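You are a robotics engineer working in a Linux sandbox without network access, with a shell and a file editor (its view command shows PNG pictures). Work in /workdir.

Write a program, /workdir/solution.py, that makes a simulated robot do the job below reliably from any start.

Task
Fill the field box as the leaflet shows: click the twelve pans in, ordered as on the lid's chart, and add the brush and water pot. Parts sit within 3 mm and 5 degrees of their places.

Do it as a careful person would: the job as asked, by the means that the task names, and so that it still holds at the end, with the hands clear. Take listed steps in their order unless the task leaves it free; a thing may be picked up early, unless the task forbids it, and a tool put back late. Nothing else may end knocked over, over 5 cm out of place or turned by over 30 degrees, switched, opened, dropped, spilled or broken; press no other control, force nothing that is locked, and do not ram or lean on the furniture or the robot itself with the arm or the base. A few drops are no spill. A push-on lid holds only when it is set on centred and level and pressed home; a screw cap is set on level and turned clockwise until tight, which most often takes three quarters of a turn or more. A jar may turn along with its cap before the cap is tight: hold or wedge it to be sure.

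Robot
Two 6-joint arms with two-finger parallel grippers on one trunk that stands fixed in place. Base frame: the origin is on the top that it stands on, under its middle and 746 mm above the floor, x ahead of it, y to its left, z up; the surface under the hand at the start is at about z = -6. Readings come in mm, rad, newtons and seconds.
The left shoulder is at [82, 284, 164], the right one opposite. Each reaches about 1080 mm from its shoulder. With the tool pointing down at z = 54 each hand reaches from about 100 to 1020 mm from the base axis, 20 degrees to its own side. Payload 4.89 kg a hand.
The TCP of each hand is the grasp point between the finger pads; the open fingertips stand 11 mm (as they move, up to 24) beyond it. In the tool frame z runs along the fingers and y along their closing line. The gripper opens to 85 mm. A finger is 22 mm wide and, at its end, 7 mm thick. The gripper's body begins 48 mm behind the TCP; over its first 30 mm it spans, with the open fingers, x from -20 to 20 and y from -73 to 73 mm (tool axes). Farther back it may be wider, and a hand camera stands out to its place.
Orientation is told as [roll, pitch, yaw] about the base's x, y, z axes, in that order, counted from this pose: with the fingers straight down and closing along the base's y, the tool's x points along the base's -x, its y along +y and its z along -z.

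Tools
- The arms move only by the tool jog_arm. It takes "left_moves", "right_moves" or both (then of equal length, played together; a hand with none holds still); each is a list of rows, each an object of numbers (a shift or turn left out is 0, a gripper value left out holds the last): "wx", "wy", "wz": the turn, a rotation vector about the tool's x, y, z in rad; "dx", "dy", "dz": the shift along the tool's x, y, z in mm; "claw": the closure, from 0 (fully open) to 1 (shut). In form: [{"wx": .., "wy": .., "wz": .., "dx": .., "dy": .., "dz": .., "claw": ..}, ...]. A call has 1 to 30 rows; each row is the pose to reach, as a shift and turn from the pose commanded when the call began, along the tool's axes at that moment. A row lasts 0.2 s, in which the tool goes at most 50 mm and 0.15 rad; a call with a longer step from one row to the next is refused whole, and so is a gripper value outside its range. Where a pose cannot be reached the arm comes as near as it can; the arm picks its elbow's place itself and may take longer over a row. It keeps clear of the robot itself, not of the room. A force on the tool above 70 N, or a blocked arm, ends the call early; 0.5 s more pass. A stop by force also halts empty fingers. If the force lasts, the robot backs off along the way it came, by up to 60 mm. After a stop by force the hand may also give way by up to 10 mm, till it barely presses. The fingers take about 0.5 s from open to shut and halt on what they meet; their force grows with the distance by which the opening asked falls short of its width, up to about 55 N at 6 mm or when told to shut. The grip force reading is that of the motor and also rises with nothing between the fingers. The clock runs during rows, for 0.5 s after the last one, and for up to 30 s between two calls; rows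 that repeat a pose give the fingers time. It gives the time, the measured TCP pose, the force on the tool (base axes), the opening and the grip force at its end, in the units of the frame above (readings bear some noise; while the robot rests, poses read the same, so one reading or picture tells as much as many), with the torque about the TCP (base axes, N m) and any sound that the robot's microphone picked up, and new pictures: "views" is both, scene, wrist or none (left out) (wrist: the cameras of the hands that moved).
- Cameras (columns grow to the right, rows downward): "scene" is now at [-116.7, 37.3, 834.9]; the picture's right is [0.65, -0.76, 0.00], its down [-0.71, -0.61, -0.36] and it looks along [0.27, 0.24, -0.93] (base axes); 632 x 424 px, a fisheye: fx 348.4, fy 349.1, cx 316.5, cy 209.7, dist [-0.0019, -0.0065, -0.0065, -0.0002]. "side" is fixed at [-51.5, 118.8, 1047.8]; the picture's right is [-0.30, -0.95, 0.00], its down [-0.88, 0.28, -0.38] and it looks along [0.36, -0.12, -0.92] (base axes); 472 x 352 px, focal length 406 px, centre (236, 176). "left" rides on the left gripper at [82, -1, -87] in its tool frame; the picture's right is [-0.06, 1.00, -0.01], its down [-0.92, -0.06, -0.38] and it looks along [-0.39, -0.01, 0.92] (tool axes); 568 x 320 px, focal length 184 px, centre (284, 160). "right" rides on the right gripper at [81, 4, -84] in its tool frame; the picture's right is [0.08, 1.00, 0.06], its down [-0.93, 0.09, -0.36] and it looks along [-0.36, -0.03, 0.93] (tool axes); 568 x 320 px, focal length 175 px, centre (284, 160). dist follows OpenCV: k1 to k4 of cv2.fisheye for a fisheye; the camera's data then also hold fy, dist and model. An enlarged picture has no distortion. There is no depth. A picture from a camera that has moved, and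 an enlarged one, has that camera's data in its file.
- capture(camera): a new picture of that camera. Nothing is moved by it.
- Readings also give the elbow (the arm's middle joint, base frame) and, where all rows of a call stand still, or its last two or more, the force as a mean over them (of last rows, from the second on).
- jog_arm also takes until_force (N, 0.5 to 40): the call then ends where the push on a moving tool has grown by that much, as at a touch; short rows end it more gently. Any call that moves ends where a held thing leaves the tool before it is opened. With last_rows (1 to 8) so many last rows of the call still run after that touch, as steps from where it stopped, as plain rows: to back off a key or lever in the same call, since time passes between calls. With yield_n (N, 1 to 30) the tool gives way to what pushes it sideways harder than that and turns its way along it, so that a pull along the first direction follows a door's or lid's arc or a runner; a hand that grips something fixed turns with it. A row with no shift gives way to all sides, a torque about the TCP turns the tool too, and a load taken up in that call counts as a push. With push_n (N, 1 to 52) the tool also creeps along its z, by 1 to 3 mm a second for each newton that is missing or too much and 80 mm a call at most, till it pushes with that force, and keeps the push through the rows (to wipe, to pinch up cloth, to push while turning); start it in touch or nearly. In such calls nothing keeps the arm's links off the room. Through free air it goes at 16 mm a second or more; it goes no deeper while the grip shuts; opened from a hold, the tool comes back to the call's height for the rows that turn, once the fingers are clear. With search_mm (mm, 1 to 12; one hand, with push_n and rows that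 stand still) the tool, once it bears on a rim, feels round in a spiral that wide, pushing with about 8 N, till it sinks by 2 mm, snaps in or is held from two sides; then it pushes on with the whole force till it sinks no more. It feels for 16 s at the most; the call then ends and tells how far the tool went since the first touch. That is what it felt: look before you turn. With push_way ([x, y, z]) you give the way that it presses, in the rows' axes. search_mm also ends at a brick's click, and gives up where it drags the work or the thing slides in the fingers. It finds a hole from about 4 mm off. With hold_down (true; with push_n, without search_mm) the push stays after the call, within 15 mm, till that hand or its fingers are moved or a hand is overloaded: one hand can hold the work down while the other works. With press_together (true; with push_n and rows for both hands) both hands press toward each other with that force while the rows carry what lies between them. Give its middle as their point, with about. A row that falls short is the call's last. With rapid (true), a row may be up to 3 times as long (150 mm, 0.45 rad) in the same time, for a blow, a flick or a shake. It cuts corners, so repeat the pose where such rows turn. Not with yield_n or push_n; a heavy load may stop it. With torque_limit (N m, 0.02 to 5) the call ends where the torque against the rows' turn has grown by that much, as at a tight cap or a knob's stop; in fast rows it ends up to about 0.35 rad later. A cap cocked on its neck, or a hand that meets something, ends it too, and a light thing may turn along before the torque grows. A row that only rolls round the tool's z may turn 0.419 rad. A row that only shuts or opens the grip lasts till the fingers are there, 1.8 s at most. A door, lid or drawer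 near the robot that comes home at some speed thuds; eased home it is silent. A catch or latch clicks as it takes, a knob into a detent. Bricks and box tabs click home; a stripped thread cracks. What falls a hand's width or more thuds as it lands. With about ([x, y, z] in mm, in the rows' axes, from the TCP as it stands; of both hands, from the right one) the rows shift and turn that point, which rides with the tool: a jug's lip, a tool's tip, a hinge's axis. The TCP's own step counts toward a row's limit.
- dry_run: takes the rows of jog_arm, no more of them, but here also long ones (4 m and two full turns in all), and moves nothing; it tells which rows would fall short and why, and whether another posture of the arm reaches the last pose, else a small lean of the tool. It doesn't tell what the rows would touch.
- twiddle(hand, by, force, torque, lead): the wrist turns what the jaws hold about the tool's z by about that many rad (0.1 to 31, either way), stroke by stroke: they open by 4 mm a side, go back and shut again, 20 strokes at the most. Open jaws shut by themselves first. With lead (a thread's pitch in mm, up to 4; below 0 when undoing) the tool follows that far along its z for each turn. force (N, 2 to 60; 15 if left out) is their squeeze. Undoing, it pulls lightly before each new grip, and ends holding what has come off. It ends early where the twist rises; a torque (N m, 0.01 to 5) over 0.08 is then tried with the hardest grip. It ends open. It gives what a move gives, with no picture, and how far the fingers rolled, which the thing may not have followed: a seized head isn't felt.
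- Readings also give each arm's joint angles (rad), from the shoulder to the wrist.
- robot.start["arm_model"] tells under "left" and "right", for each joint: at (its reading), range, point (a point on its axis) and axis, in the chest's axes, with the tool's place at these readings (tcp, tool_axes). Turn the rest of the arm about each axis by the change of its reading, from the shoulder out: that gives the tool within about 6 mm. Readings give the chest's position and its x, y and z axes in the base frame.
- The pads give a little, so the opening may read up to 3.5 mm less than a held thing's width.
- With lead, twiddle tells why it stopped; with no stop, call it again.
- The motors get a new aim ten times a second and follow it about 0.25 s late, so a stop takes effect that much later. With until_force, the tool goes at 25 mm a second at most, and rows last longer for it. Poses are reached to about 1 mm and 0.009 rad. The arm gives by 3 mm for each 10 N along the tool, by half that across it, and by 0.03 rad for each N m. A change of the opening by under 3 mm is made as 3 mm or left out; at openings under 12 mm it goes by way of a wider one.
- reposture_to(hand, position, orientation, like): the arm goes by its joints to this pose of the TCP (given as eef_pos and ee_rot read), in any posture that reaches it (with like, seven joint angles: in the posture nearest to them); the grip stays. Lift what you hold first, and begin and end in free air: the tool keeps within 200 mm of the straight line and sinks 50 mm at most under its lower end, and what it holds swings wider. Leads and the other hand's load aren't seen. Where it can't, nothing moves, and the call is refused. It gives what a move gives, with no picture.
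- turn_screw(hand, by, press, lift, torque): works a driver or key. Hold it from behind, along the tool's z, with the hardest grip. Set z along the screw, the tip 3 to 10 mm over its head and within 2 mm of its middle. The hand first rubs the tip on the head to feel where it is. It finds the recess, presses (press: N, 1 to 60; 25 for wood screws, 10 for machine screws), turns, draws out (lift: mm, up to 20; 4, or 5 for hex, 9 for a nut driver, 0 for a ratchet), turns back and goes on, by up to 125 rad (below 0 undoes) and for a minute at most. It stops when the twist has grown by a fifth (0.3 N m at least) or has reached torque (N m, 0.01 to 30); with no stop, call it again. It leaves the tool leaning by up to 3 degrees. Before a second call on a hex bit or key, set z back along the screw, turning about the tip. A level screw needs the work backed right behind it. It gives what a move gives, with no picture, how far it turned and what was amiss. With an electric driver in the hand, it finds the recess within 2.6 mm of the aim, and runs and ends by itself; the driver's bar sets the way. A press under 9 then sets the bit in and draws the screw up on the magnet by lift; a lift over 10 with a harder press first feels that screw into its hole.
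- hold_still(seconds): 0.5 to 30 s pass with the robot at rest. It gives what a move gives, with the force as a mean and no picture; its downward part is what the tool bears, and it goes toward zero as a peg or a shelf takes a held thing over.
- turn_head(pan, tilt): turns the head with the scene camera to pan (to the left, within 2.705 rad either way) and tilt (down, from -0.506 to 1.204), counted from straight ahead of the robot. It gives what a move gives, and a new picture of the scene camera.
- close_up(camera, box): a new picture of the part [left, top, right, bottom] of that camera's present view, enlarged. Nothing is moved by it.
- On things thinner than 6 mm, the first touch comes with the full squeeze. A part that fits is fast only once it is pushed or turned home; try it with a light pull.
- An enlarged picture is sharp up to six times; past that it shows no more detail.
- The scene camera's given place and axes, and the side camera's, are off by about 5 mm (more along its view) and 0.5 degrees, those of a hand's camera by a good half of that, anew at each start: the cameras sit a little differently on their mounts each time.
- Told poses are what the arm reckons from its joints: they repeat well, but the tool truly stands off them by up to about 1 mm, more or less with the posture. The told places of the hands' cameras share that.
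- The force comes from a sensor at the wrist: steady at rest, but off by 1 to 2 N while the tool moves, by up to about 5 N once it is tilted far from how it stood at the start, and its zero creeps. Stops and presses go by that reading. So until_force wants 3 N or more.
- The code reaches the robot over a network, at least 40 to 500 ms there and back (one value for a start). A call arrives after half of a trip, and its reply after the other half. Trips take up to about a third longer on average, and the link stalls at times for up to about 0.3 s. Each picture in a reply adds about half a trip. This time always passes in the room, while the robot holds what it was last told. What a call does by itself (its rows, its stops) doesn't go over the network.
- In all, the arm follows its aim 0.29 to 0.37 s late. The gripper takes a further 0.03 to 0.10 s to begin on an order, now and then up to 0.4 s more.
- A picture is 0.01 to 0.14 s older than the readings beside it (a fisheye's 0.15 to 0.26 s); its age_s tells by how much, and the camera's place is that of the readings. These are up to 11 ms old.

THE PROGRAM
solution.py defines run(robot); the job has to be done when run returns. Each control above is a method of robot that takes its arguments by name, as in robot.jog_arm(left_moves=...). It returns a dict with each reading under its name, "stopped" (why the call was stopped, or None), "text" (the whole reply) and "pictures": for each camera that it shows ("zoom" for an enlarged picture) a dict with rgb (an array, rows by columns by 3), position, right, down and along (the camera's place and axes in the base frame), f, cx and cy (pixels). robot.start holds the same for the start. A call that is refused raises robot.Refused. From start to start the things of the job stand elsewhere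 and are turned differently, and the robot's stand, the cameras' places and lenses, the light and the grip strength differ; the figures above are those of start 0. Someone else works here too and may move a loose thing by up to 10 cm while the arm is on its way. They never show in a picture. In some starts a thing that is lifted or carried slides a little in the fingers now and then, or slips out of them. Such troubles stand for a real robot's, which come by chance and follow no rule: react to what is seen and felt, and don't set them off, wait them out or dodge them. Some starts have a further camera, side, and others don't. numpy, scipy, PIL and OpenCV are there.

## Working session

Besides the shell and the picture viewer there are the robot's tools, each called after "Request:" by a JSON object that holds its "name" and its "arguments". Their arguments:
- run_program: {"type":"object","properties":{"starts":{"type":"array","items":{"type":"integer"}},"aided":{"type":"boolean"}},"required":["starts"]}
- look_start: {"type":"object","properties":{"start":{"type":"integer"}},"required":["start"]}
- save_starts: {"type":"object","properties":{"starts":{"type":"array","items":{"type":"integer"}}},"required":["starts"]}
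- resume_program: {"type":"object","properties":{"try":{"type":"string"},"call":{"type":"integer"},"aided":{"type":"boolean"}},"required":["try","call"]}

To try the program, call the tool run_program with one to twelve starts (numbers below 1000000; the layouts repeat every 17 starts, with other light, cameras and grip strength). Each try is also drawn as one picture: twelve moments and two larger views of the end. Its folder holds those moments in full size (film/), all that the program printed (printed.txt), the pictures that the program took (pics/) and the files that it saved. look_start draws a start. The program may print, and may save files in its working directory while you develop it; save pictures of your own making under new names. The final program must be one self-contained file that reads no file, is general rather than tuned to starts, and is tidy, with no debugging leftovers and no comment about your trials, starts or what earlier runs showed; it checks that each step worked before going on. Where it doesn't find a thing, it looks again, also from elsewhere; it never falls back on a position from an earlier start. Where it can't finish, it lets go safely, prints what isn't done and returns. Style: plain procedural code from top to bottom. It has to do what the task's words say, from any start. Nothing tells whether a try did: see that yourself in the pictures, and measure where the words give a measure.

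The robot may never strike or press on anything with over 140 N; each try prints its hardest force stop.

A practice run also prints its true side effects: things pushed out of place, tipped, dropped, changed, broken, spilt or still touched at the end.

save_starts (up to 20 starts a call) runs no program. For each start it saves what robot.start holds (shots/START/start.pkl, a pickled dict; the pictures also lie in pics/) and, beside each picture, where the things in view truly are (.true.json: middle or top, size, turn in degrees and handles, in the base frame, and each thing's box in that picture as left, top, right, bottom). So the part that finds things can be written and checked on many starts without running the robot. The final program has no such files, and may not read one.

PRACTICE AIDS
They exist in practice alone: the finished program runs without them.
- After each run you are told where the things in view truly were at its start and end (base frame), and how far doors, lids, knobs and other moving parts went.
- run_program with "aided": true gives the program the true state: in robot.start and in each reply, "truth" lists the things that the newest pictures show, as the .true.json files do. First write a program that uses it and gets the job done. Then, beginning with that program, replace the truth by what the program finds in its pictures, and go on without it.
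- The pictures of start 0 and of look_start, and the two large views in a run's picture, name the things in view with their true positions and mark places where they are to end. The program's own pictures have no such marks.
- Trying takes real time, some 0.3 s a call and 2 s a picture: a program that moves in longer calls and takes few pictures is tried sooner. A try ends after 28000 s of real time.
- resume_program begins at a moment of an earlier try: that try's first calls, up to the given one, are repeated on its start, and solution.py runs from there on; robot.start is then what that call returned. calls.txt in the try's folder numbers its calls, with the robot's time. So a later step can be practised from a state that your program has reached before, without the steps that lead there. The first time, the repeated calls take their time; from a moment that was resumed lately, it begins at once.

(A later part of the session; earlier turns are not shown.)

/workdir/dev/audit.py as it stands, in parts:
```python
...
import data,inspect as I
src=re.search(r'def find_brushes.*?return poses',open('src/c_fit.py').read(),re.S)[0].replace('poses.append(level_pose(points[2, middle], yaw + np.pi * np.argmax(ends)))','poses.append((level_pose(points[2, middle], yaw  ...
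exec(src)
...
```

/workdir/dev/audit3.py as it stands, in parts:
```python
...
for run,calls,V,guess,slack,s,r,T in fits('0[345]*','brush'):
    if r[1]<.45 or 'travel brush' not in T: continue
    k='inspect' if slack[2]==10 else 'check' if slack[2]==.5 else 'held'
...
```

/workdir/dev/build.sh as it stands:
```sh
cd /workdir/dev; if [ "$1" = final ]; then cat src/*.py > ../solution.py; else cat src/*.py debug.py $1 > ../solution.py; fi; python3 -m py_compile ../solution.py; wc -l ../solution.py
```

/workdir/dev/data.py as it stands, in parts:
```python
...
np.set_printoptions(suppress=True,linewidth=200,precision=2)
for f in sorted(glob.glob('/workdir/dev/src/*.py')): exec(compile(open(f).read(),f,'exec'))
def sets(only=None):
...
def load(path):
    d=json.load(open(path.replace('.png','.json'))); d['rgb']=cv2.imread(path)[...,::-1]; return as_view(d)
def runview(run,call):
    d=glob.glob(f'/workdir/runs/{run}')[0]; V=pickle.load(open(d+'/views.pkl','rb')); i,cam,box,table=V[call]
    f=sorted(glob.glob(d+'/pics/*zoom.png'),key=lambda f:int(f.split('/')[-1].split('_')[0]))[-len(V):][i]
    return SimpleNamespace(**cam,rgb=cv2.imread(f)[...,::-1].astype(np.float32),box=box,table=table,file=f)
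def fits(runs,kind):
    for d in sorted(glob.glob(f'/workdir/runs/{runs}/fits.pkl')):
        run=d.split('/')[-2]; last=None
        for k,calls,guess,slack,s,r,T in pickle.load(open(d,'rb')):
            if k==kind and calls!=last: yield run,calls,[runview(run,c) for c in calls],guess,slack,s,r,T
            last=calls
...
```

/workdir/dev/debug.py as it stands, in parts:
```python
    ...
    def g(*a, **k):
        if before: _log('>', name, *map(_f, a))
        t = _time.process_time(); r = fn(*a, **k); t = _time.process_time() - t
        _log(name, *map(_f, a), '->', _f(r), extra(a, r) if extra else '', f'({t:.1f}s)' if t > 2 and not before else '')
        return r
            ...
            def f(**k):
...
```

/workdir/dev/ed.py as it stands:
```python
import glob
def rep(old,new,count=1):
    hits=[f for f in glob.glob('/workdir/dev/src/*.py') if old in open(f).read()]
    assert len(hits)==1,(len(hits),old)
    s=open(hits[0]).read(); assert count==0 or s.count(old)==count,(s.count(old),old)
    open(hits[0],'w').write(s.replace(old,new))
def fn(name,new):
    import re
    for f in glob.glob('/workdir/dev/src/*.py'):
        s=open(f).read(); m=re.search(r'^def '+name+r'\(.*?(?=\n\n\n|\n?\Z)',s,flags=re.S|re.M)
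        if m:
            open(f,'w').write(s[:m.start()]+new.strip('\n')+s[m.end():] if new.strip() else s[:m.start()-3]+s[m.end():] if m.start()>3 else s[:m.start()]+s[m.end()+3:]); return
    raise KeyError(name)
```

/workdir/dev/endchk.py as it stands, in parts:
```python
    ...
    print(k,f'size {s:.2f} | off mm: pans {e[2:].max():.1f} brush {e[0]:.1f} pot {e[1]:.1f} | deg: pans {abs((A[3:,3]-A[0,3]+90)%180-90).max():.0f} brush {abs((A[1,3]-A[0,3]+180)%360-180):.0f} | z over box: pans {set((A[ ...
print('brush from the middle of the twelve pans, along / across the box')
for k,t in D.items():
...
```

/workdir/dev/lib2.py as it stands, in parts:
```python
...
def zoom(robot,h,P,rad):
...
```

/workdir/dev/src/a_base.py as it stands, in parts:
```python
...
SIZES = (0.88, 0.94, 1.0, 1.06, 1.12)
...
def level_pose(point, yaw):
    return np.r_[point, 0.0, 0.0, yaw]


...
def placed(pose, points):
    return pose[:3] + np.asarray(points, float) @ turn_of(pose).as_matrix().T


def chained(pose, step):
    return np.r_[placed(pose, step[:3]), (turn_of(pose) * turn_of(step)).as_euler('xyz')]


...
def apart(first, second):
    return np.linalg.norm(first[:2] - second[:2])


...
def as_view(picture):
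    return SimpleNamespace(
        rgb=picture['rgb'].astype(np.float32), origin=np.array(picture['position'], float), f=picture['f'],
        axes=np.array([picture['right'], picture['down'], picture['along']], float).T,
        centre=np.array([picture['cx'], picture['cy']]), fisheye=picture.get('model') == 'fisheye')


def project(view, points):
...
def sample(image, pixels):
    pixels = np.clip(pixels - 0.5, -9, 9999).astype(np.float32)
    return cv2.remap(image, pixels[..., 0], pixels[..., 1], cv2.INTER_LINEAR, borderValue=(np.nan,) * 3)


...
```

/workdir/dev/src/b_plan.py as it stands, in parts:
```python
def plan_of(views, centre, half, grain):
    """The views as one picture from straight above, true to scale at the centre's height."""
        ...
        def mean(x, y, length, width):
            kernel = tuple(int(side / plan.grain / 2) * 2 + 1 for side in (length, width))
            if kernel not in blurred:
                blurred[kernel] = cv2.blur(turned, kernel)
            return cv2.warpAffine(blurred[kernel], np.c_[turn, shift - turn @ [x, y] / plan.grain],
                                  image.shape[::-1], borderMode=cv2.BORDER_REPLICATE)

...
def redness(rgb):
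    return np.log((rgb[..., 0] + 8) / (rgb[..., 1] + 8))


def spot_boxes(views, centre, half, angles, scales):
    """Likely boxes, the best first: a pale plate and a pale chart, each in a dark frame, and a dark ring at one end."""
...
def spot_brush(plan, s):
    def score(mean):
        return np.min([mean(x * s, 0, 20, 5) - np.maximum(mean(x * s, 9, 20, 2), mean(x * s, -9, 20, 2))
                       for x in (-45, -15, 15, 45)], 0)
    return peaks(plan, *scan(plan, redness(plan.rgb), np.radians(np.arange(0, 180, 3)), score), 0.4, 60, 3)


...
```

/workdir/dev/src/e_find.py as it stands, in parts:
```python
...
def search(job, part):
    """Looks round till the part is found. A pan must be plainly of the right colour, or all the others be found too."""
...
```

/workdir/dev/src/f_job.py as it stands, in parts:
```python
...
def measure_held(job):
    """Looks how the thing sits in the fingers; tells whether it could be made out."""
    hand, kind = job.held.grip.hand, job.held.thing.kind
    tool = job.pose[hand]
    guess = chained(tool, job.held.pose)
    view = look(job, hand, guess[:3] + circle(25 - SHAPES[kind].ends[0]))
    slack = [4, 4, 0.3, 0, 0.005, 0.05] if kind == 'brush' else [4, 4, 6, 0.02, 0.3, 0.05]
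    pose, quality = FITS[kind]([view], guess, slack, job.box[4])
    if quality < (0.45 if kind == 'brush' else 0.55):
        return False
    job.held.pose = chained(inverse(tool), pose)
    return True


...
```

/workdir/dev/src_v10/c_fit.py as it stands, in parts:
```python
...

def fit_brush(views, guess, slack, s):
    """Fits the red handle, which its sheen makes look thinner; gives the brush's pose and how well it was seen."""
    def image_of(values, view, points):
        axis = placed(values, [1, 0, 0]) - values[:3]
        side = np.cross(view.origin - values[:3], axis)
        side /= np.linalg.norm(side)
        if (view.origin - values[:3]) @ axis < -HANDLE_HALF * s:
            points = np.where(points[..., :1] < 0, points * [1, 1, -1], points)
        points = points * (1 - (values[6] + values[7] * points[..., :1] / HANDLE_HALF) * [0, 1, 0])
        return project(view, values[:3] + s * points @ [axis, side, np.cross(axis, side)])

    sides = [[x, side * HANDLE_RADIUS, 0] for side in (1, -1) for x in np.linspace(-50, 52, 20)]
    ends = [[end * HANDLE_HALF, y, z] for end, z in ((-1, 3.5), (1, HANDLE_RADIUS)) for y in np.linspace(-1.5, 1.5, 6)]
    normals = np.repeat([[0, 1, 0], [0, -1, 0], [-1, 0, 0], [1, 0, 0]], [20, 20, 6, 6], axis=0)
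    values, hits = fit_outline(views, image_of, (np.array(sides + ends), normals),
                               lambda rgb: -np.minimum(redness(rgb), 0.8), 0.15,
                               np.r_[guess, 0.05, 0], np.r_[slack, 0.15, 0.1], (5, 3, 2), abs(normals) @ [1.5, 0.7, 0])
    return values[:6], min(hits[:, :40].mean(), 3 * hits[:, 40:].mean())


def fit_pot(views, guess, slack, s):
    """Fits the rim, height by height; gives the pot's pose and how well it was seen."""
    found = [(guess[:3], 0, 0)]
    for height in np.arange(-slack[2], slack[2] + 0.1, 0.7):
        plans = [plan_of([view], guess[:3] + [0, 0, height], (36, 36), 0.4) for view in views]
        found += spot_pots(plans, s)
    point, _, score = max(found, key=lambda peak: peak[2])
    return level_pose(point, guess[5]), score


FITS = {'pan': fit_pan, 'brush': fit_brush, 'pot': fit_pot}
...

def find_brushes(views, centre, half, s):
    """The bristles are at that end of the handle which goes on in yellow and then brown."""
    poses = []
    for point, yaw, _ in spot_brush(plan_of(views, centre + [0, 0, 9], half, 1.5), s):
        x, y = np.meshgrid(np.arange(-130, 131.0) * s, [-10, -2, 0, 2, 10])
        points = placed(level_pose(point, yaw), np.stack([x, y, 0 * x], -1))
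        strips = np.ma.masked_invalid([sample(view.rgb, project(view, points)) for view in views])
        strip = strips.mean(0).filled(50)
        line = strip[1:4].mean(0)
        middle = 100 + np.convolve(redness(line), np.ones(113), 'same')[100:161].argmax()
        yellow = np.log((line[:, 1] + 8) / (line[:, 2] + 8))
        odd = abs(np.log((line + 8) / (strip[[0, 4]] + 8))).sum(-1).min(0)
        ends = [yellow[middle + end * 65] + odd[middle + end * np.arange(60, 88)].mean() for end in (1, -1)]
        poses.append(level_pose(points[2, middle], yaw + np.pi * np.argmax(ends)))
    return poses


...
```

```bash
cd /workdir/dev; cat > /tmp/e.py <<'EOF'
import sys; sys.path.insert(0,'/workdir/dev')
from ed import *
rep('''def fit_brush(views, guess, slack, s):
    """Fits the red handle, which its sheen makes look thinner; gives the brush's pose and how well it was seen."""''','''def fit_handle(views, guess, slack, s):
    """Fits the brush's red handle, which its sheen makes look thinner; gives its pose and how well it was seen."""''')
rep('''def fit_pot(views, guess, slack, s):''','''def along_brush(views, pose, s):
    """The handle's middle on the pose's x axis, and the turn that makes this axis point to the bristles.

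    They are at that end of the handle which goes on in yellow and then brown. An end out of view counts half.
    """
    x, y = np.meshgrid(np.arange(-130, 131.0) * s, [-10, -2, 0, 2, 10])
    points = placed(pose, np.stack([x, y, 0 * x], -1))
    strips = np.ma.masked_invalid([sample(view.rgb, project(view, points)) for view in views])
    strip = strips.mean(0).filled([100, 100, 36])
    line = strip[1:4].mean(0)
    middle = 100 + np.convolve(redness(line), np.ones(113), 'same')[100:161].argmax()
    yellow = np.log((line[:, 1] + 8) / (line[:, 2] + 8))
    odd = np.minimum(abs(np.log((line + 8) / (strip[[0, 4]] + 8))).sum(-1).min(0), 0.8)
    ends = [yellow[middle + end * 65] + odd[middle + end * np.arange(60, 88)].mean() for end in (1, -1)]
    return points[2, middle], np.pi * np.argmax(ends)


def fit_brush(views, guess, slack, s):
    pose, quality = fit_handle(views, guess, slack, s)
    return chained(pose, level_pose([0, 0, 0], along_brush(views, pose, s)[1])), quality


def fit_pot(views, guess, slack, s):''')
fn('find_brushes','''
def find_brushes(views, centre, half, s):
    poses = []
    for point, yaw, _ in spot_brush(plan_of(views, centre + [0, 0, 9], half, 1.5), s):
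        middle, turn = along_brush(views, level_pose(point, yaw), s)
        poses.append(level_pose(middle, yaw + turn))
    return poses
''')
rep('''    pose, quality = FITS[kind]([view], guess, slack, job.box[4])
    if quality < (0.45''','''    pose, quality = (fit_handle if kind == 'brush' else FITS[kind])([view], guess, slack, job.box[4])
    if quality < (0.45''')
EOF
python3 /tmp/e.py; sh build.sh final; python3 lint.py
cat > audit5.py <<'EOF'
from data import *
bad=n=0
for run,calls,V,guess,slack,s,r,T in fits('0[345]*','brush'):
    if r[1]<.55 or 'travel brush' not in T or slack[2] not in (10,.5): continue
    p,q=fit_brush(V,guess,slack,s); n+=1; bad+=np.cos(p[5]-np.radians(T['travel brush']['yaw']))<0
print('brush direction wrong',bad,'of',n)
M=[];H=[]
for d in sorted(glob.glob('/workdir/runs/05[567]*')):
    if '6811' in d: continue
    fs=sorted(glob.glob(d+'/pics/*zoom.png'),key=lambda f:int(f.split('/')[-1].split('_')[0]))
    hd=[f for f in fs if json.load(open(f.replace('.png','.json')))['position'][2]>700][-8:]
    V=[load(f) for f in hd]
    def top(V,c,half,sc):
        got=[]; global peaks; p0=peaks
        def pk(plan,s,a,l,sp,m): r=p0(plan,s,a,0.0,sp,m); got.extend(r); return r
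        peaks=pk; B=spot_boxes(V,c,half,np.radians(np.arange(-130,-45,3)),sc); peaks=p0
        got.sort(key=lambda g:-g[2]); return B[0],got[0][2],max([g[2] for g in got if apart(g[0],got[0][0])>40],default=0)
    b,s1,s2=top(V,np.array([290,0,0.]),(330,330),SIZES[1:-1]); M.append((round(float(s1-s2),2),round(float(s1),2),d[-4:]))
    b2,s1,s2=top([load(fs[-15])],b[:3],(200,200),b[4:]); H.append((round(float(s1-s2),2),round(float(s1),2),int(apart(b,b2)),d[-4:]))
print('head, box filled',sorted(M)[:6]); print('hand, box filled',sorted(H)[:8],max(h[2] for h in H))
EOF
time python3 audit5.py
```

```text
1496 ../solution.py
long lines: []
brush direction wrong 0 of 152
Traceback (most recent call last):
  File "/workdir/dev/audit5.py", line 18, in <module>
    b,s1,s2=top(V,np.array([290,0,0.]),(330,330),SIZES[1:-1]); M.append((round(float(s1-s2),2),round(float(s1),2),d[-4:]))
            ~~~^^^^^^^^^^^^^^^^^^^^^^^^^^^^^^^^^^^^^^^^^^^^^^
  File "/workdir/dev/audit5.py", line 17, in top
    got.sort(key=lambda g:-g[2]); return B[0],got[0][2],max([g[2] for g in got if apart(g[0],got[0][0])>40],default=0)
                                              ~~~^^^
IndexError: list index out of range

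real	0m8.124s
user	0m8.224s
sys	0m0.325s
```

```bash
cd /workdir/dev; sed -i 's/got=\[\]; global peaks; p0=peaks/got=[]; import data; p0=data.peaks/; s/        peaks=pk; \(.*\); peaks=p0/        data.peaks=pk; \1; data.peaks=p0/' audit5.py; time python3 audit5.py
```

```text
brush direction wrong 0 of 152
head, box filled [(0.1, 0.5, '6807'), (0.13, 0.48, '6813'), (0.13, 0.52, '6808'), (0.17, 0.55, 't520'), (0.19, 0.57, 't525'), (0.2, 0.62, 't519')]
hand, box filled [(0.0, 0.37, 112, '6812'), (0.02, 0.44, 118, '6813'), (0.03, 0.33, 117, '6807'), (0.06, 0.4, 41, '6816'), (0.06, 0.41, 17, 't517'), (0.09, 0.44, 5, '6806'), (0.1, 0.46, 10, 't511'), (0.1, 0.48, 5, 't510')] 118
real	0m38.714s
user	0m42.008s
sys	0m4.445s
```

```bash
cd /workdir/dev; cat > audit6.py <<'EOF'
from data import *
import data
def top(V,box,reach):
    got=[]; p0=data.peaks
    def pk(plan,s,a,l,sp,m): r=p0(plan,s,a,0.0,sp,m); got.extend(r); return r
    data.peaks=pk; spot_boxes(V,box[:3],(reach+200,)*2,box[3]+np.radians(np.arange(-44,45,2)),box[4:]); data.peaks=p0
    return max([g[2] for g in got if apart(g[0],box)<15],default=0),max([g[2] for g in got if apart(g[0],box)>=15],default=0)
R={'close':[],'high':[],'head':[]}
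for d in sorted(glob.glob('/workdir/runs/0[34]*/log.txt')):
    run=d.split('/')[-2]; L=open(d).read().split('\n')
    if not glob.glob(d[:-7]+'views.pkl'): continue
    S=[(i,int(m[1]),np.array(m[2].split(),float)) for i,l in enumerate(L) for m in [re.search(r'sight_box .*-> view(\d+) \[(.*?)\]',l)] if m]
    if len(S)<20: continue
    for i,c,b in (S[12],S[-1]):
        t,w=top([runview(run,c)],b,0); R['close'].append((round(float(t-w),2),round(float(t),2),run,c))
    for i,l in enumerate(L):
        m=re.search(r'follow_box +\(view(\d+)\) ->',l)
        nx=[s for s in S if s[0]>i]
        if m and nx and i>S[7][0]:
            t,w=top([runview(run,int(m[1]))],nx[0][2],130); R['high'].append((round(float(t-w),2),round(float(t),2),run,m[1]))
for k,v in R.items(): print(k,len(v),sorted(v)[:7])
EOF
time python3 audit6.py
```

```text
close 64 [(0.13, 0.58, '034_start14', 892), (0.15, 0.54, '033_start10', 178), (0.15, 0.65, '034_start16', 144), (0.16, 0.57, '045_start218', 6615), (0.18, 0.57, '048_start214', 1914), (0.19, 0.56, '037_start102', 1017), (0.19, 0.64, '033_start3', 982)]
high 5 [(0.35, 0.79, '034_start14', '127'), (0.35, 0.79, '034_start14', '98'), (0.35, 0.8, '034_start14', '86'), (0.36, 0.79, '034_start14', '104'), (0.36, 0.8, '034_start14', '92')]
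head 0 []
real	0m14.333s
user	0m14.485s
sys	0m0.696s
```

Request:
{"name": "run_program", "arguments": {"starts": [6811,17000,17001,17002,17003,17004,17005,17009,17014,17015]}}

```text
start 6811: the program ran to its end; ended at 1206 s after 785 calls; force stops 0; side effects: none; picture: runs/058_start6811/film.png
truly, at the start (base frame, mm): field box middle [296.0, -84.0, 1.0], turned -88.0 degrees; travel brush middle [280.0, 295.0, -3.0], turned 178.0 degrees; steel water pot middle [42.0, -159.0, 8.0], turned -167.0 degrees; primrose paint pan middle [345.0, -501.0, -4.0], turned 97.0 degrees; marigold paint pan middle [279.0, 147.0, 2.0], turned 1.0 degrees; vermilion paint pan middle [392.0, -286.0, 2.0], turned 156.0 degrees; magenta paint pan middle [384.0, -338.0, 2.0], turned 28.0 degrees; violet paint pan middle [291.0, -313.0, 2.0], turned -1.0 degrees; cobalt paint pan middle [347.0, -271.0, 2.0], turned 65.0 degrees; turquoise paint pan middle [212.0, 187.0, 2.0], turned 159.0 degrees; leaf green paint pan middle [342.0, 112.0, 2.0], turned 135.0 degrees; buff paint pan middle [440.0, -182.0, -4.0], turned 84.0 degrees; sepia paint pan middle [171.0, -181.0, -4.0], turned 90.0 degrees; slate paint pan middle [360.0, 213.0, 2.0], turned -107.0 degrees; lamp black paint pan middle [457.0, 81.0, -4.0], turned -170.0 degrees; field box leaflet middle [594.0, -100.0, 123.0], turned -93.0 degrees
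truly, at the end (base frame, mm): field box middle [296.0, -82.0, 1.0], turned -88.0 degrees; travel brush middle [296.0, -57.0, 9.0], turned -89.0 degrees; steel water pot middle [299.0, -171.0, 13.0], turned -77.0 degrees; primrose paint pan middle [324.0, 3.0, 2.0], turned -88.0 degrees; marigold paint pan middle [325.0, -20.0, 2.0], turned -89.0 degrees; vermilion paint pan middle [325.0, -44.0, 2.0], turned -88.0 degrees; magenta paint pan middle [326.0, -68.0, 2.0], turned 92.0 degrees; violet paint pan middle [327.0, -91.0, 2.0], turned -89.0 degrees; cobalt paint pan middle [327.0, -115.0, 2.0], turned 92.0 degrees; turquoise paint pan middle [264.0, 2.0, 2.0], turned 91.0 degrees; leaf green paint pan middle [264.0, -22.0, 2.0], turned 92.0 degrees; buff paint pan middle [265.0, -46.0, 2.0], turned 92.0 degrees; sepia paint pan middle [266.0, -69.0, 2.0], turned -88.0 degrees; slate paint pan middle [266.0, -93.0, 2.0], turned 92.0 degrees; lamp black paint pan middle [267.0, -117.0, 2.0], turned 92.0 degrees; field box leaflet middle [597.0, -100.0, 123.0], turned -92.0 degrees
truly, parts that move: field box lid turns from 0 (shut) to 180 (open) degrees: 180 at the start, 180 to 180 on the way, 180 at the end
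The field box is filled.

start 17000: the program ran to its end; ended at 1034 s after 950 calls; force stops 0; side effects: none; picture: runs/058_start17000/film.png
truly, at the start (base frame, mm): field box middle [291.0, 66.0, 4.0], turned -100.0 degrees; travel brush middle [305.0, 467.0, 0.0], turned 172.0 degrees; steel water pot middle [436.0, -62.0, 10.0], turned -48.0 degrees; primrose paint pan middle [188.0, -319.0, -1.0], turned -76.0 degrees; marigold paint pan middle [391.0, -202.0, 6.0], turned 177.0 degrees; vermilion paint pan middle [417.0, 361.0, 5.0], turned 164.0 degrees; magenta paint pan middle [323.0, 309.0, 5.0], turned 50.0 degrees; violet paint pan middle [129.0, 206.0, -1.0], turned -83.0 degrees; cobalt paint pan middle [311.0, -204.0, 6.0], turned 119.0 degrees; turquoise paint pan middle [387.0, -127.0, 6.0], turned 169.0 degrees; leaf green paint pan middle [413.0, 266.0, 5.0], turned -41.0 degrees; buff paint pan middle [134.0, 117.0, -1.0], turned -39.0 degrees; sepia paint pan middle [418.0, 480.0, -1.0], turned 144.0 degrees; slate paint pan middle [311.0, -149.0, 6.0], turned -16.0 degrees; lamp black paint pan middle [166.0, 252.0, -1.0], turned 76.0 degrees; field box leaflet middle [621.0, 74.0, 127.0], turned -102.0 degrees
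truly, at the end (base frame, mm): field box middle [291.0, 66.0, 4.0], turned -100.0 degrees; travel brush middle [295.0, 88.0, 11.0], turned -100.0 degrees; steel water pot middle [277.0, -16.0, 15.0], turned 32.0 degrees; primrose paint pan middle [333.0, 139.0, 5.0], turned -100.0 degrees; marigold paint pan middle [329.0, 117.0, 5.0], turned 80.0 degrees; vermilion paint pan middle [325.0, 95.0, 5.0], turned 80.0 degrees; magenta paint pan middle [321.0, 74.0, 5.0], turned -100.0 degrees; violet paint pan middle [317.0, 52.0, 5.0], turned -100.0 degrees; cobalt paint pan middle [314.0, 30.0, 5.0], turned 80.0 degrees; turquoise paint pan middle [277.0, 149.0, 5.0], turned -100.0 degrees; leaf green paint pan middle [273.0, 127.0, 5.0], turned -100.0 degrees; buff paint pan middle [270.0, 105.0, 5.0], turned -100.0 degrees; sepia paint pan middle [266.0, 83.0, 5.0], turned 80.0 degrees; slate paint pan middle [262.0, 62.0, 5.0], turned 80.0 degrees; lamp black paint pan middle [258.0, 40.0, 5.0], turned 80.0 degrees; field box leaflet middle [621.0, 74.0, 127.0], turned -102.0 degrees
truly, parts that move: field box lid turns from 0 (shut) to 180 (open) degrees: 180 at the start, 180 to 180 on the way, 180 at the end
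The field box is filled.

start 17001: the program ran to its end; ended at 1102 s after 777 calls; force stops 0; side effects: none; picture: runs/058_start17001/film.png
truly, at the start (base frame, mm): field box middle [317.0, -16.0, 7.0], turned -84.0 degrees; travel brush middle [375.0, 243.0, 13.0], turned 30.0 degrees; steel water pot middle [328.0, -352.0, 20.0], turned 167.0 degrees; primrose paint pan middle [167.0, -103.0, 2.0], turned 154.0 degrees; marigold paint pan middle [289.0, -254.0, 8.0], turned 100.0 degrees; vermilion paint pan middle [301.0, -303.0, 8.0], turned -54.0 degrees; magenta paint pan middle [364.0, -310.0, 8.0], turned 151.0 degrees; violet paint pan middle [230.0, 364.0, 2.0], turned -106.0 degrees; cobalt paint pan middle [353.0, 184.0, 8.0], turned 171.0 degrees; turquoise paint pan middle [104.0, -62.0, 2.0], turned -45.0 degrees; leaf green paint pan middle [297.0, 248.0, 8.0], turned 94.0 degrees; buff paint pan middle [468.0, -214.0, 2.0], turned 146.0 degrees; sepia paint pan middle [350.0, -246.0, 8.0], turned 21.0 degrees; slate paint pan middle [207.0, 188.0, 8.0], turned 5.0 degrees; lamp black paint pan middle [459.0, 168.0, 2.0], turned 22.0 degrees; field box leaflet middle [615.0, 15.0, 129.0], turned -88.0 degrees
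truly, at the end (base frame, mm): field box middle [317.0, -14.0, 7.0], turned -85.0 degrees; travel brush middle [315.0, 12.0, 14.0], turned -85.0 degrees; steel water pot middle [325.0, -101.0, 18.0], turned -98.0 degrees; primrose paint pan middle [339.0, 72.0, 8.0], turned -85.0 degrees; marigold paint pan middle [341.0, 48.0, 8.0], turned -85.0 degrees; vermilion paint pan middle [343.0, 25.0, 8.0], turned 95.0 degrees; magenta paint pan middle [345.0, 2.0, 8.0], turned 96.0 degrees; violet paint pan middle [348.0, -21.0, 8.0], turned -85.0 degrees; cobalt paint pan middle [350.0, -44.0, 8.0], turned 95.0 degrees; turquoise paint pan middle [280.0, 66.0, 8.0], turned 95.0 degrees; leaf green paint pan middle [282.0, 43.0, 8.0], turned 95.0 degrees; buff paint pan middle [284.0, 20.0, 8.0], turned -85.0 degrees; sepia paint pan middle [286.0, -3.0, 8.0], turned 95.0 degrees; slate paint pan middle [289.0, -26.0, 8.0], turned -85.0 degrees; lamp black paint pan middle [291.0, -49.0, 8.0], turned -85.0 degrees
truly, parts that move: field box lid turns from 0 (shut) to 180 (open) degrees: 180 at the start, 180 to 180 on the way, 180 at the end
The field box is filled.

start 17002: the program ran to its end; ended at 1184 s after 992 calls; force stops 0; side effects: none; picture: runs/058_start17002/film.png
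truly, at the start (base frame, mm): field box middle [299.0, -109.0, 5.0], turned -90.0 degrees; travel brush middle [328.0, 262.0, 13.0], turned 146.0 degrees; steel water pot middle [71.0, -109.0, 12.0], turned -59.0 degrees; primrose paint pan middle [471.0, -218.0, 1.0], turned -1.0 degrees; marigold paint pan middle [372.0, 165.0, 6.0], turned 79.0 degrees; vermilion paint pan middle [355.0, -292.0, 7.0], turned 12.0 degrees; magenta paint pan middle [303.0, -267.0, 7.0], turned 42.0 degrees; violet paint pan middle [124.0, -48.0, 1.0], turned -88.0 degrees; cobalt paint pan middle [226.0, -433.0, 7.0], turned -8.0 degrees; turquoise paint pan middle [331.0, 308.0, 1.0], turned -63.0 degrees; leaf green paint pan middle [388.0, 102.0, 6.0], turned -37.0 degrees; buff paint pan middle [327.0, -355.0, 7.0], turned 3.0 degrees; sepia paint pan middle [470.0, 51.0, 1.0], turned 74.0 degrees; slate paint pan middle [367.0, -334.0, 7.0], turned 38.0 degrees; lamp black paint pan middle [160.0, 80.0, 1.0], turned -119.0 degrees; pan tray middle [321.0, 170.0, 4.0], turned -91.0 degrees
truly, at the end (base frame, mm): field box middle [301.0, -105.0, 5.0], turned -91.0 degrees; travel brush middle [301.0, -80.0, 13.0], turned -91.0 degrees; steel water pot middle [300.0, -189.0, 17.0], turned 32.0 degrees; primrose paint pan middle [331.0, -25.0, 7.0], turned -91.0 degrees; marigold paint pan middle [331.0, -48.0, 7.0], turned -91.0 degrees; vermilion paint pan middle [330.0, -70.0, 7.0], turned 89.0 degrees; magenta paint pan middle [330.0, -92.0, 7.0], turned 89.0 degrees; violet paint pan middle [329.0, -115.0, 7.0], turned 88.0 degrees; cobalt paint pan middle [329.0, -137.0, 7.0], turned 89.0 degrees; turquoise paint pan middle [274.0, -24.0, 7.0], turned -92.0 degrees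; leaf green paint pan middle [274.0, -46.0, 7.0], turned 89.0 degrees; buff paint pan middle [273.0, -69.0, 7.0], turned 89.0 degrees; sepia paint pan middle [273.0, -91.0, 7.0], turned -91.0 degrees; slate paint pan middle [272.0, -113.0, 7.0], turned 89.0 degrees; lamp black paint pan middle [272.0, -136.0, 7.0], turned 89.0 degrees; field box leaflet middle [623.0, -77.0, 128.0], turned -85.0 degrees
truly, parts that move: field box lid turns from 0 (shut) to 180 (open) degrees: 180 at the start, 180 to 180 on the way, 180 at the end
The pan slipped out of the fingers.
The field box is filled.

start 17003: the program ran to its end; ended at 1282 s after 915 calls; force stops 0; side effects: none; picture: runs/058_start17003/film.png
truly, at the start (base frame, mm): field box middle [220.0, 65.0, 6.0], turned -97.0 degrees; travel brush middle [156.0, 273.0, 16.0], turned -23.0 degrees; steel water pot middle [147.0, -198.0, 20.0], turned -97.0 degrees; primrose paint pan middle [375.0, -79.0, 1.0], turned 7.0 degrees; marigold paint pan middle [235.0, -171.0, 7.0], turned 21.0 degrees; vermilion paint pan middle [299.0, -98.0, 7.0], turned 98.0 degrees; magenta paint pan middle [278.0, 278.0, 8.0], turned 56.0 degrees; violet paint pan middle [334.0, 246.0, 8.0], turned -104.0 degrees; cobalt paint pan middle [220.0, -101.0, 7.0], turned 4.0 degrees; turquoise paint pan middle [45.0, 98.0, 1.0], turned 91.0 degrees; leaf green paint pan middle [296.0, -180.0, 7.0], turned 164.0 degrees; buff paint pan middle [375.0, -137.0, 1.0], turned -43.0 degrees; sepia paint pan middle [431.0, 234.0, 1.0], turned -39.0 degrees; slate paint pan middle [339.0, 286.0, 8.0], turned -65.0 degrees; lamp black paint pan middle [260.0, 470.0, 1.0], turned -124.0 degrees; field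 box leaflet middle [552.0, 34.0, 128.0], turned -101.0 degrees
truly, at the end (base frame, mm): field box middle [219.0, 64.0, 6.0], turned -96.0 degrees; travel brush middle [223.0, 91.0, 14.0], turned -96.0 degrees; steel water pot middle [210.0, -28.0, 19.0], turned -14.0 degrees; primrose paint pan middle [260.0, 148.0, 8.0], turned 84.0 degrees; marigold paint pan middle [257.0, 124.0, 8.0], turned 84.0 degrees; vermilion paint pan middle [255.0, 99.0, 8.0], turned -96.0 degrees; magenta paint pan middle [252.0, 75.0, 8.0], turned -96.0 degrees; violet paint pan middle [250.0, 50.0, 8.0], turned 84.0 degrees; cobalt paint pan middle [247.0, 26.0, 8.0], turned 84.0 degrees; turquoise paint pan middle [198.0, 155.0, 8.0], turned 84.0 degrees; leaf green paint pan middle [195.0, 130.0, 8.0], turned -96.0 degrees; buff paint pan middle [192.0, 106.0, 8.0], turned 84.0 degrees; sepia paint pan middle [190.0, 81.0, 8.0], turned -96.0 degrees; slate paint pan middle [187.0, 57.0, 8.0], turned -96.0 degrees; lamp black paint pan middle [185.0, 32.0, 8.0], turned 84.0 degrees
truly, parts that move: field box lid turns from 0 (shut) to 180 (open) degrees: 180 at the start, 180 to 180 on the way, 180 at the end
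The pan slipped out of the fingers.
The field box is filled.

start 17004: the program ran to its end; ended at 1018 s after 802 calls; force stops 0; side effects: none; picture: runs/058_start17004/film.png
truly, at the start (base frame, mm): field box middle [289.0, -83.0, 10.0], turned -77.0 degrees; travel brush middle [217.0, 316.0, 18.0], turned -148.0 degrees; steel water pot middle [162.0, -149.0, 17.0], turned 163.0 degrees; primrose paint pan middle [462.0, -155.0, 5.0], turned 80.0 degrees; marigold paint pan middle [376.0, -363.0, 10.0], turned 21.0 degrees; vermilion paint pan middle [388.0, -320.0, 10.0], turned -97.0 degrees; magenta paint pan middle [318.0, -289.0, 10.0], turned -23.0 degrees; violet paint pan middle [112.0, 11.0, 5.0], turned 165.0 degrees; cobalt paint pan middle [386.0, -249.0, 10.0], turned 93.0 degrees; turquoise paint pan middle [280.0, -263.0, 10.0], turned 10.0 degrees; leaf green paint pan middle [319.0, 142.0, 11.0], turned 10.0 degrees; buff paint pan middle [223.0, 248.0, 11.0], turned -53.0 degrees; sepia paint pan middle [94.0, 84.0, 5.0], turned -38.0 degrees; slate paint pan middle [184.0, 134.0, 11.0], turned -80.0 degrees; lamp black paint pan middle [279.0, 172.0, 11.0], turned 91.0 degrees; field box leaflet middle [600.0, -58.0, 132.0], turned -84.0 degrees
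truly, at the end (base frame, mm): field box middle [285.0, -87.0, 10.0], turned -75.0 degrees; travel brush middle [278.0, -60.0, 18.0], turned -75.0 degrees; steel water pot middle [310.0, -175.0, 22.0], turned -91.0 degrees; primrose paint pan middle [292.0, 6.0, 11.0], turned 106.0 degrees; marigold paint pan middle [299.0, -18.0, 11.0], turned 106.0 degrees; vermilion paint pan middle [305.0, -42.0, 11.0], turned -75.0 degrees; magenta paint pan middle [312.0, -65.0, 11.0], turned 106.0 degrees; violet paint pan middle [318.0, -89.0, 11.0], turned -75.0 degrees; cobalt paint pan middle [325.0, -112.0, 11.0], turned 106.0 degrees; turquoise paint pan middle [232.0, -11.0, 11.0], turned 106.0 degrees; leaf green paint pan middle [239.0, -35.0, 11.0], turned -75.0 degrees; buff paint pan middle [245.0, -58.0, 11.0], turned 106.0 degrees; sepia paint pan middle [252.0, -82.0, 11.0], turned -75.0 degrees; slate paint pan middle [258.0, -105.0, 11.0], turned 106.0 degrees; lamp black paint pan middle [265.0, -129.0, 11.0], turned 105.0 degrees; field box leaflet middle [600.0, -58.0, 132.0], turned -84.0 degrees
truly, parts that move: field box lid turns from 0 (shut) to 180 (open) degrees: 180 at the start, 180 to 180 on the way, 180 at the end
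The field box is filled.

start 17005: the program ran to its end; ended at 1041 s after 1003 calls; force stops 0; side effects: none; picture: runs/058_start17005/film.png
truly, at the start (base frame, mm): field box middle [247.0, 109.0, 2.0], turned -86.0 degrees; travel brush middle [155.0, 326.0, 10.0], turned -3.0 degrees; steel water pot middle [322.0, -317.0, 10.0], turned -136.0 degrees; primrose paint pan middle [358.0, -139.0, 4.0], turned 58.0 degrees; marigold paint pan middle [301.0, -81.0, 4.0], turned -98.0 degrees; vermilion paint pan middle [289.0, -168.0, 4.0], turned 92.0 degrees; magenta paint pan middle [274.0, 382.0, 4.0], turned 141.0 degrees; violet paint pan middle [261.0, 516.0, -3.0], turned -37.0 degrees; cobalt paint pan middle [330.0, 321.0, 4.0], turned -73.0 degrees; turquoise paint pan middle [76.0, 95.0, -3.0], turned -55.0 degrees; leaf green paint pan middle [237.0, -81.0, 4.0], turned 57.0 degrees; buff paint pan middle [446.0, -90.0, -3.0], turned 9.0 degrees; sepia paint pan middle [113.0, 149.0, -3.0], turned -24.0 degrees; slate paint pan middle [354.0, -51.0, 4.0], turned -63.0 degrees; lamp black paint pan middle [97.0, 240.0, -3.0], turned 117.0 degrees; field box leaflet middle [575.0, 125.0, 125.0], turned -81.0 degrees
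truly, at the end (base frame, mm): field box middle [248.0, 112.0, 2.0], turned -86.0 degrees; travel brush middle [247.0, 140.0, 10.0], turned -86.0 degrees; steel water pot middle [254.0, 21.0, 15.0], turned -43.0 degrees; primrose paint pan middle [273.0, 201.0, 4.0], turned 94.0 degrees; marigold paint pan middle [275.0, 177.0, 4.0], turned -86.0 degrees; vermilion paint pan middle [276.0, 153.0, 4.0], turned -86.0 degrees; magenta paint pan middle [278.0, 128.0, 4.0], turned -86.0 degrees; violet paint pan middle [280.0, 104.0, 4.0], turned -86.0 degrees; cobalt paint pan middle [281.0, 80.0, 4.0], turned -86.0 degrees; turquoise paint pan middle [211.0, 197.0, 4.0], turned -86.0 degrees; leaf green paint pan middle [213.0, 173.0, 4.0], turned 94.0 degrees; buff paint pan middle [214.0, 148.0, 4.0], turned 94.0 degrees; sepia paint pan middle [216.0, 124.0, 4.0], turned -86.0 degrees; slate paint pan middle [218.0, 100.0, 4.0], turned 94.0 degrees; lamp black paint pan middle [219.0, 75.0, 4.0], turned 94.0 degrees; field box leaflet middle [575.0, 125.0, 125.0], turned -81.0 degrees
truly, parts that move: field box lid turns from 0 (shut) to 180 (open) degrees: 180 at the start, 180 to 180 on the way, 180 at the end
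The field box is filled.

start 17009: the program ran to its end; ended at 1030 s after 741 calls; force stops 0; side effects: none; picture: runs/058_start17009/film.png
truly, at the start (base frame, mm): field box middle [286.0, -93.0, 3.0], turned -92.0 degrees; travel brush middle [376.0, 295.0, -1.0], turned -37.0 degrees; steel water pot middle [62.0, -62.0, 10.0], turned 83.0 degrees; primrose paint pan middle [448.0, -242.0, -1.0], turned -156.0 degrees; marigold paint pan middle [351.0, -279.0, 5.0], turned 30.0 degrees; vermilion paint pan middle [380.0, 93.0, 4.0], turned 166.0 degrees; magenta paint pan middle [297.0, -266.0, 5.0], turned -54.0 degrees; violet paint pan middle [280.0, 210.0, 4.0], turned 76.0 degrees; cobalt paint pan middle [315.0, -363.0, 5.0], turned 87.0 degrees; turquoise paint pan middle [465.0, 44.0, -1.0], turned 173.0 degrees; leaf green paint pan middle [353.0, 190.0, 4.0], turned 37.0 degrees; buff paint pan middle [551.0, -312.0, -1.0], turned -17.0 degrees; sepia paint pan middle [226.0, 332.0, -1.0], turned 165.0 degrees; slate paint pan middle [339.0, -326.0, 5.0], turned 130.0 degrees; lamp black paint pan middle [131.0, 59.0, -1.0], turned 20.0 degrees; field box leaflet middle [608.0, -65.0, 127.0], turned -93.0 degrees
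truly, at the end (base frame, mm): field box middle [285.0, -89.0, 3.0], turned -92.0 degrees; travel brush middle [286.0, -65.0, 11.0], turned -92.0 degrees; steel water pot middle [282.0, -172.0, 15.0], turned 36.0 degrees; primrose paint pan middle [316.0, -11.0, 5.0], turned -92.0 degrees; marigold paint pan middle [315.0, -33.0, 5.0], turned 88.0 degrees; vermilion paint pan middle [314.0, -56.0, 5.0], turned 88.0 degrees; magenta paint pan middle [314.0, -78.0, 5.0], turned 88.0 degrees; violet paint pan middle [313.0, -100.0, 5.0], turned -92.0 degrees; cobalt paint pan middle [312.0, -122.0, 5.0], turned 88.0 degrees; turquoise paint pan middle [260.0, -9.0, 5.0], turned 88.0 degrees; leaf green paint pan middle [259.0, -31.0, 5.0], turned 88.0 degrees; buff paint pan middle [258.0, -54.0, 5.0], turned 88.0 degrees; sepia paint pan middle [257.0, -76.0, 5.0], turned -92.0 degrees; slate paint pan middle [257.0, -98.0, 5.0], turned -92.0 degrees; lamp black paint pan middle [256.0, -120.0, 5.0], turned -92.0 degrees
truly, parts that move: field box lid turns from 0 (shut) to 180 (open) degrees: 180 at the start, 180 to 180 on the way, 180 at the end
The field box is filled.

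start 17014: the program ran to its end; ended at 1335 s after 813 calls; force stops 0; side effects: none; picture: runs/058_start17014/film.png
truly, at the start (base frame, mm): field box middle [298.0, -99.0, 7.0], turned -90.0 degrees; travel brush middle [180.0, 263.0, 17.0], turned 147.0 degrees; steel water pot middle [55.0, -163.0, 15.0], turned -177.0 degrees; primrose paint pan middle [464.0, -411.0, 2.0], turned 41.0 degrees; marigold paint pan middle [361.0, 129.0, 9.0], turned 93.0 degrees; vermilion paint pan middle [344.0, 264.0, 9.0], turned -105.0 degrees; magenta paint pan middle [398.0, -342.0, 8.0], turned -18.0 degrees; violet paint pan middle [394.0, 322.0, 2.0], turned -21.0 degrees; cobalt paint pan middle [316.0, 132.0, 9.0], turned 15.0 degrees; turquoise paint pan middle [388.0, -301.0, 8.0], turned 88.0 degrees; leaf green paint pan middle [331.0, -367.0, 8.0], turned 104.0 degrees; buff paint pan middle [478.0, -283.0, 2.0], turned 35.0 degrees; sepia paint pan middle [148.0, 66.0, 2.0], turned -106.0 degrees; slate paint pan middle [323.0, -291.0, 8.0], turned -112.0 degrees; lamp black paint pan middle [473.0, 126.0, 2.0], turned 67.0 degrees; field box leaflet middle [625.0, -70.0, 129.0], turned -85.0 degrees
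truly, at the end (base frame, mm): field box middle [297.0, -99.0, 7.0], turned -90.0 degrees; travel brush middle [297.0, -72.0, 16.0], turned -89.0 degrees; steel water pot middle [297.0, -192.0, 20.0], turned -84.0 degrees; primrose paint pan middle [328.0, -9.0, 9.0], turned 91.0 degrees; marigold paint pan middle [328.0, -34.0, 9.0], turned 91.0 degrees; vermilion paint pan middle [328.0, -59.0, 9.0], turned 90.0 degrees; magenta paint pan middle [329.0, -84.0, 9.0], turned 91.0 degrees; violet paint pan middle [329.0, -109.0, 9.0], turned -90.0 degrees; cobalt paint pan middle [329.0, -134.0, 9.0], turned -90.0 degrees; turquoise paint pan middle [265.0, -10.0, 9.0], turned 90.0 degrees; leaf green paint pan middle [265.0, -35.0, 9.0], turned -89.0 degrees; buff paint pan middle [265.0, -60.0, 9.0], turned 91.0 degrees; sepia paint pan middle [265.0, -84.0, 9.0], turned 90.0 degrees; slate paint pan middle [265.0, -109.0, 9.0], turned -90.0 degrees; lamp black paint pan middle [266.0, -134.0, 9.0], turned -90.0 degrees
truly, parts that move: field box lid turns from 0 (shut) to 180 (open) degrees: 180 at the start, 180 to 180 on the way, 180 at the end
The field box is filled.

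start 17015: the program ran to its end; ended at 998 s after 736 calls; force stops 0; side effects: none; picture: runs/058_start17015/film.png
truly, at the start (base frame, mm): field box middle [294.0, 56.0, 0.0], turned -92.0 degrees; travel brush middle [336.0, 456.0, -4.0], turned -35.0 degrees; steel water pot middle [441.0, -137.0, 7.0], turned -40.0 degrees; primrose paint pan middle [408.0, -69.0, -4.0], turned -120.0 degrees; marigold paint pan middle [280.0, 337.0, 1.0], turned 123.0 degrees; vermilion paint pan middle [339.0, -182.0, 2.0], turned -170.0 degrees; magenta paint pan middle [280.0, -237.0, 2.0], turned -179.0 degrees; violet paint pan middle [296.0, 253.0, 1.0], turned -135.0 degrees; cobalt paint pan middle [256.0, 393.0, 1.0], turned -153.0 degrees; turquoise paint pan middle [370.0, 273.0, 1.0], turned -150.0 degrees; leaf green paint pan middle [320.0, -229.0, 2.0], turned 98.0 degrees; buff paint pan middle [226.0, -301.0, 2.0], turned 90.0 degrees; sepia paint pan middle [484.0, 248.0, -4.0], turned -100.0 degrees; slate paint pan middle [255.0, -154.0, 2.0], turned -152.0 degrees; lamp black paint pan middle [137.0, 150.0, -4.0], turned 53.0 degrees; field box leaflet middle [617.0, 85.0, 123.0], turned -95.0 degrees
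truly, at the end (base frame, mm): field box middle [293.0, 55.0, 0.0], turned -93.0 degrees; travel brush middle [295.0, 82.0, 8.0], turned -92.0 degrees; steel water pot middle [289.0, -32.0, 12.0], turned 48.0 degrees; primrose paint pan middle [326.0, 136.0, 2.0], turned -93.0 degrees; marigold paint pan middle [325.0, 113.0, 2.0], turned -92.0 degrees; vermilion paint pan middle [324.0, 90.0, 2.0], turned -92.0 degrees; magenta paint pan middle [323.0, 67.0, 2.0], turned 87.0 degrees; violet paint pan middle [322.0, 44.0, 2.0], turned 87.0 degrees; cobalt paint pan middle [321.0, 21.0, 2.0], turned -93.0 degrees; turquoise paint pan middle [268.0, 139.0, 2.0], turned 88.0 degrees; leaf green paint pan middle [267.0, 116.0, 2.0], turned -93.0 degrees; buff paint pan middle [266.0, 93.0, 2.0], turned 87.0 degrees; sepia paint pan middle [265.0, 70.0, 2.0], turned 87.0 degrees; slate paint pan middle [264.0, 47.0, 2.0], turned 87.0 degrees; lamp black paint pan middle [263.0, 24.0, 2.0], turned -93.0 degrees; field box leaflet middle [617.0, 85.0, 123.0], turned -95.0 degrees
truly, parts that move: field box lid turns from 0 (shut) to 180 (open) degrees: 180 at the start, 180 to 180 on the way, 180 at the end
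The field box is filled.
```

```bash
cd /workdir/dev; cat > endrun.py <<'EOF'
import sys
s=open('/workdir/dev/endchk.py').read()
D={l.split(':')[0]:l.split(':')[1] for l in sys.stdin.read().split('\n') if l.strip()}
exec(s[:s.index('D = {')]+s[s.index('N=np'):s.index("print('brush from")])
EOF
python3 endrun.py <<'EOF'
6811:296 -82 1 -88;296 -57 9 -89;299 -171 13 -77;324 3 2 -88;325 -20 2 -89;325 -44 2 -88;326 -68 2 92;327 -91 2 -89;327 -115 2 92;264 2 2 91;264 -22 2 92;265 -46 2 92;266 -69 2 -88;266 -93 2 92;267 -117 2 92
17000:291 66 4 -100;295 88 11 -100;277 -16 15 32;333 139 5 -100;329 117 5 80;325 95 5 80;321 74 5 -100;317 52 5 -100;314 30 5 80;277 149 5 -100;273 127 5 -100;270 105 5 -100;266 83 5 80;262 62 5 80;258 40 5 80
17001:317 -14 7 -85;315 12 14 -85;325 -101 18 -98;339 72 8 -85;341 48 8 -85;343 25 8 95;345 2 8 96;348 -21 8 -85;350 -44 8 95;280 66 8 95;282 43 8 95;284 20 8 -85;286 -3 8 95;289 -26 8 -85;291 -49 8 -85
17002:301 -105 5 -91;301 -80 13 -91;300 -189 17 32;331 -25 7 -91;331 -48 7 -91;330 -70 7 89;330 -92 7 89;329 -115 7 88;329 -137 7 89;274 -24 7 -92;274 -46 7 89;273 -69 7 89;273 -91 7 -91;272 -113 7 89;272 -136 7 89
17003:219 64 6 -96;223 91 14 -96;210 -28 19 -14;260 148 8 84;257 124 8 84;255 99 8 -96;252 75 8 -96;250 50 8 84;247 26 8 84;198 155 8 84;195 130 8 -96;192 106 8 84;190 81 8 -96;187 57 8 -96;185 32 8 84
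17004:285 -87 10 -75;278 -60 18 -75;310 -175 22 -91;292 6 11 106;299 -18 11 106;305 -42 11 -75;312 -65 11 106;318 -89 11 -75;325 -112 11 106;232 -11 11 106;239 -35 11 -75;245 -58 11 106;252 -82 11 -75;258 -105 11 106;265 -129 11 105
17005:248 112 2 -86;247 140 10 -86;254 21 15 -43;273 201 4 94;275 177 4 -86;276 153 4 -86;278 128 4 -86;280 104 4 -86;281 80 4 -86;211 197 4 -86;213 173 4 94;214 148 4 94;216 124 4 -86;218 100 4 94;219 75 4 94
17009:285 -89 3 -92;286 -65 11 -92;282 -172 15 36;316 -11 5 -92;315 -33 5 88;314 -56 5 88;314 -78 5 88;313 -100 5 -92;312 -122 5 88;260 -9 5 88;259 -31 5 88;258 -54 5 88;257 -76 5 -92;257 -98 5 -92;256 -120 5 -92
17014:297 -99 7 -90;297 -72 16 -89;297 -192 20 -84;328 -9 9 91;328 -34 9 91;328 -59 9 90;329 -84 9 91;329 -109 9 -90;329 -134 9 -90;265 -10 9 90;265 -35 9 -89;265 -60 9 91;265 -84 9 90;265 -109 9 -90;266 -134 9 -90
17015:293 55 0 -93;295 82 8 -92;289 -32 12 48;326 136 2 -93;325 113 2 -92;324 90 2 -92;323 67 2 87;322 44 2 87;321 21 2 -93;268 139 2 88;267 116 2 -93;266 93 2 87;265 70 2 87;264 47 2 87;263 24 2 -93
EOF
cp -r src src_v11
```

```text
6811 size 1.00 | off mm: pans 1.2 brush 1.1 pot 0.2 | deg: pans 1 brush 1 | z over box: pans {1} brush 8 pot 12
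17000 size 0.93 | off mm: pans 0.8 brush 1.6 pot 0.5 | deg: pans 0 brush 0 | z over box: pans {1} brush 7 pot 11
17001 size 0.98 | off mm: pans 0.7 brush 0.9 pot 0.4 | deg: pans 1 brush 0 | z over box: pans {1} brush 7 pot 11
17002 size 0.95 | off mm: pans 0.8 brush 0.8 pot 0.6 | deg: pans 1 brush 0 | z over box: pans {2} brush 8 pot 12
17003 size 1.04 | off mm: pans 1.2 brush 1.3 pot 0.7 | deg: pans 0 brush 0 | z over box: pans {2} brush 8 pot 13
17004 size 1.03 | off mm: pans 1.4 brush 1.4 pot 1.4 | deg: pans 1 brush 0 | z over box: pans {1} brush 8 pot 12
17005 size 1.03 | off mm: pans 0.7 brush 1.8 pot 0.6 | deg: pans 0 brush 0 | z over box: pans {2} brush 8 pot 13
17009 size 0.93 | off mm: pans 1.1 brush 0.2 pot 0.1 | deg: pans 0 brush 0 | z over box: pans {2} brush 8 pot 12
17014 size 1.05 | off mm: pans 1.1 brush 0.1 pot 0.8 | deg: pans 1 brush 1 | z over box: pans {2} brush 9 pot 13
17015 size 0.97 | off mm: pans 1.0 brush 2.2 pot 0.9 | deg: pans 1 brush 1 | z over box: pans {2} brush 8 pot 12
```

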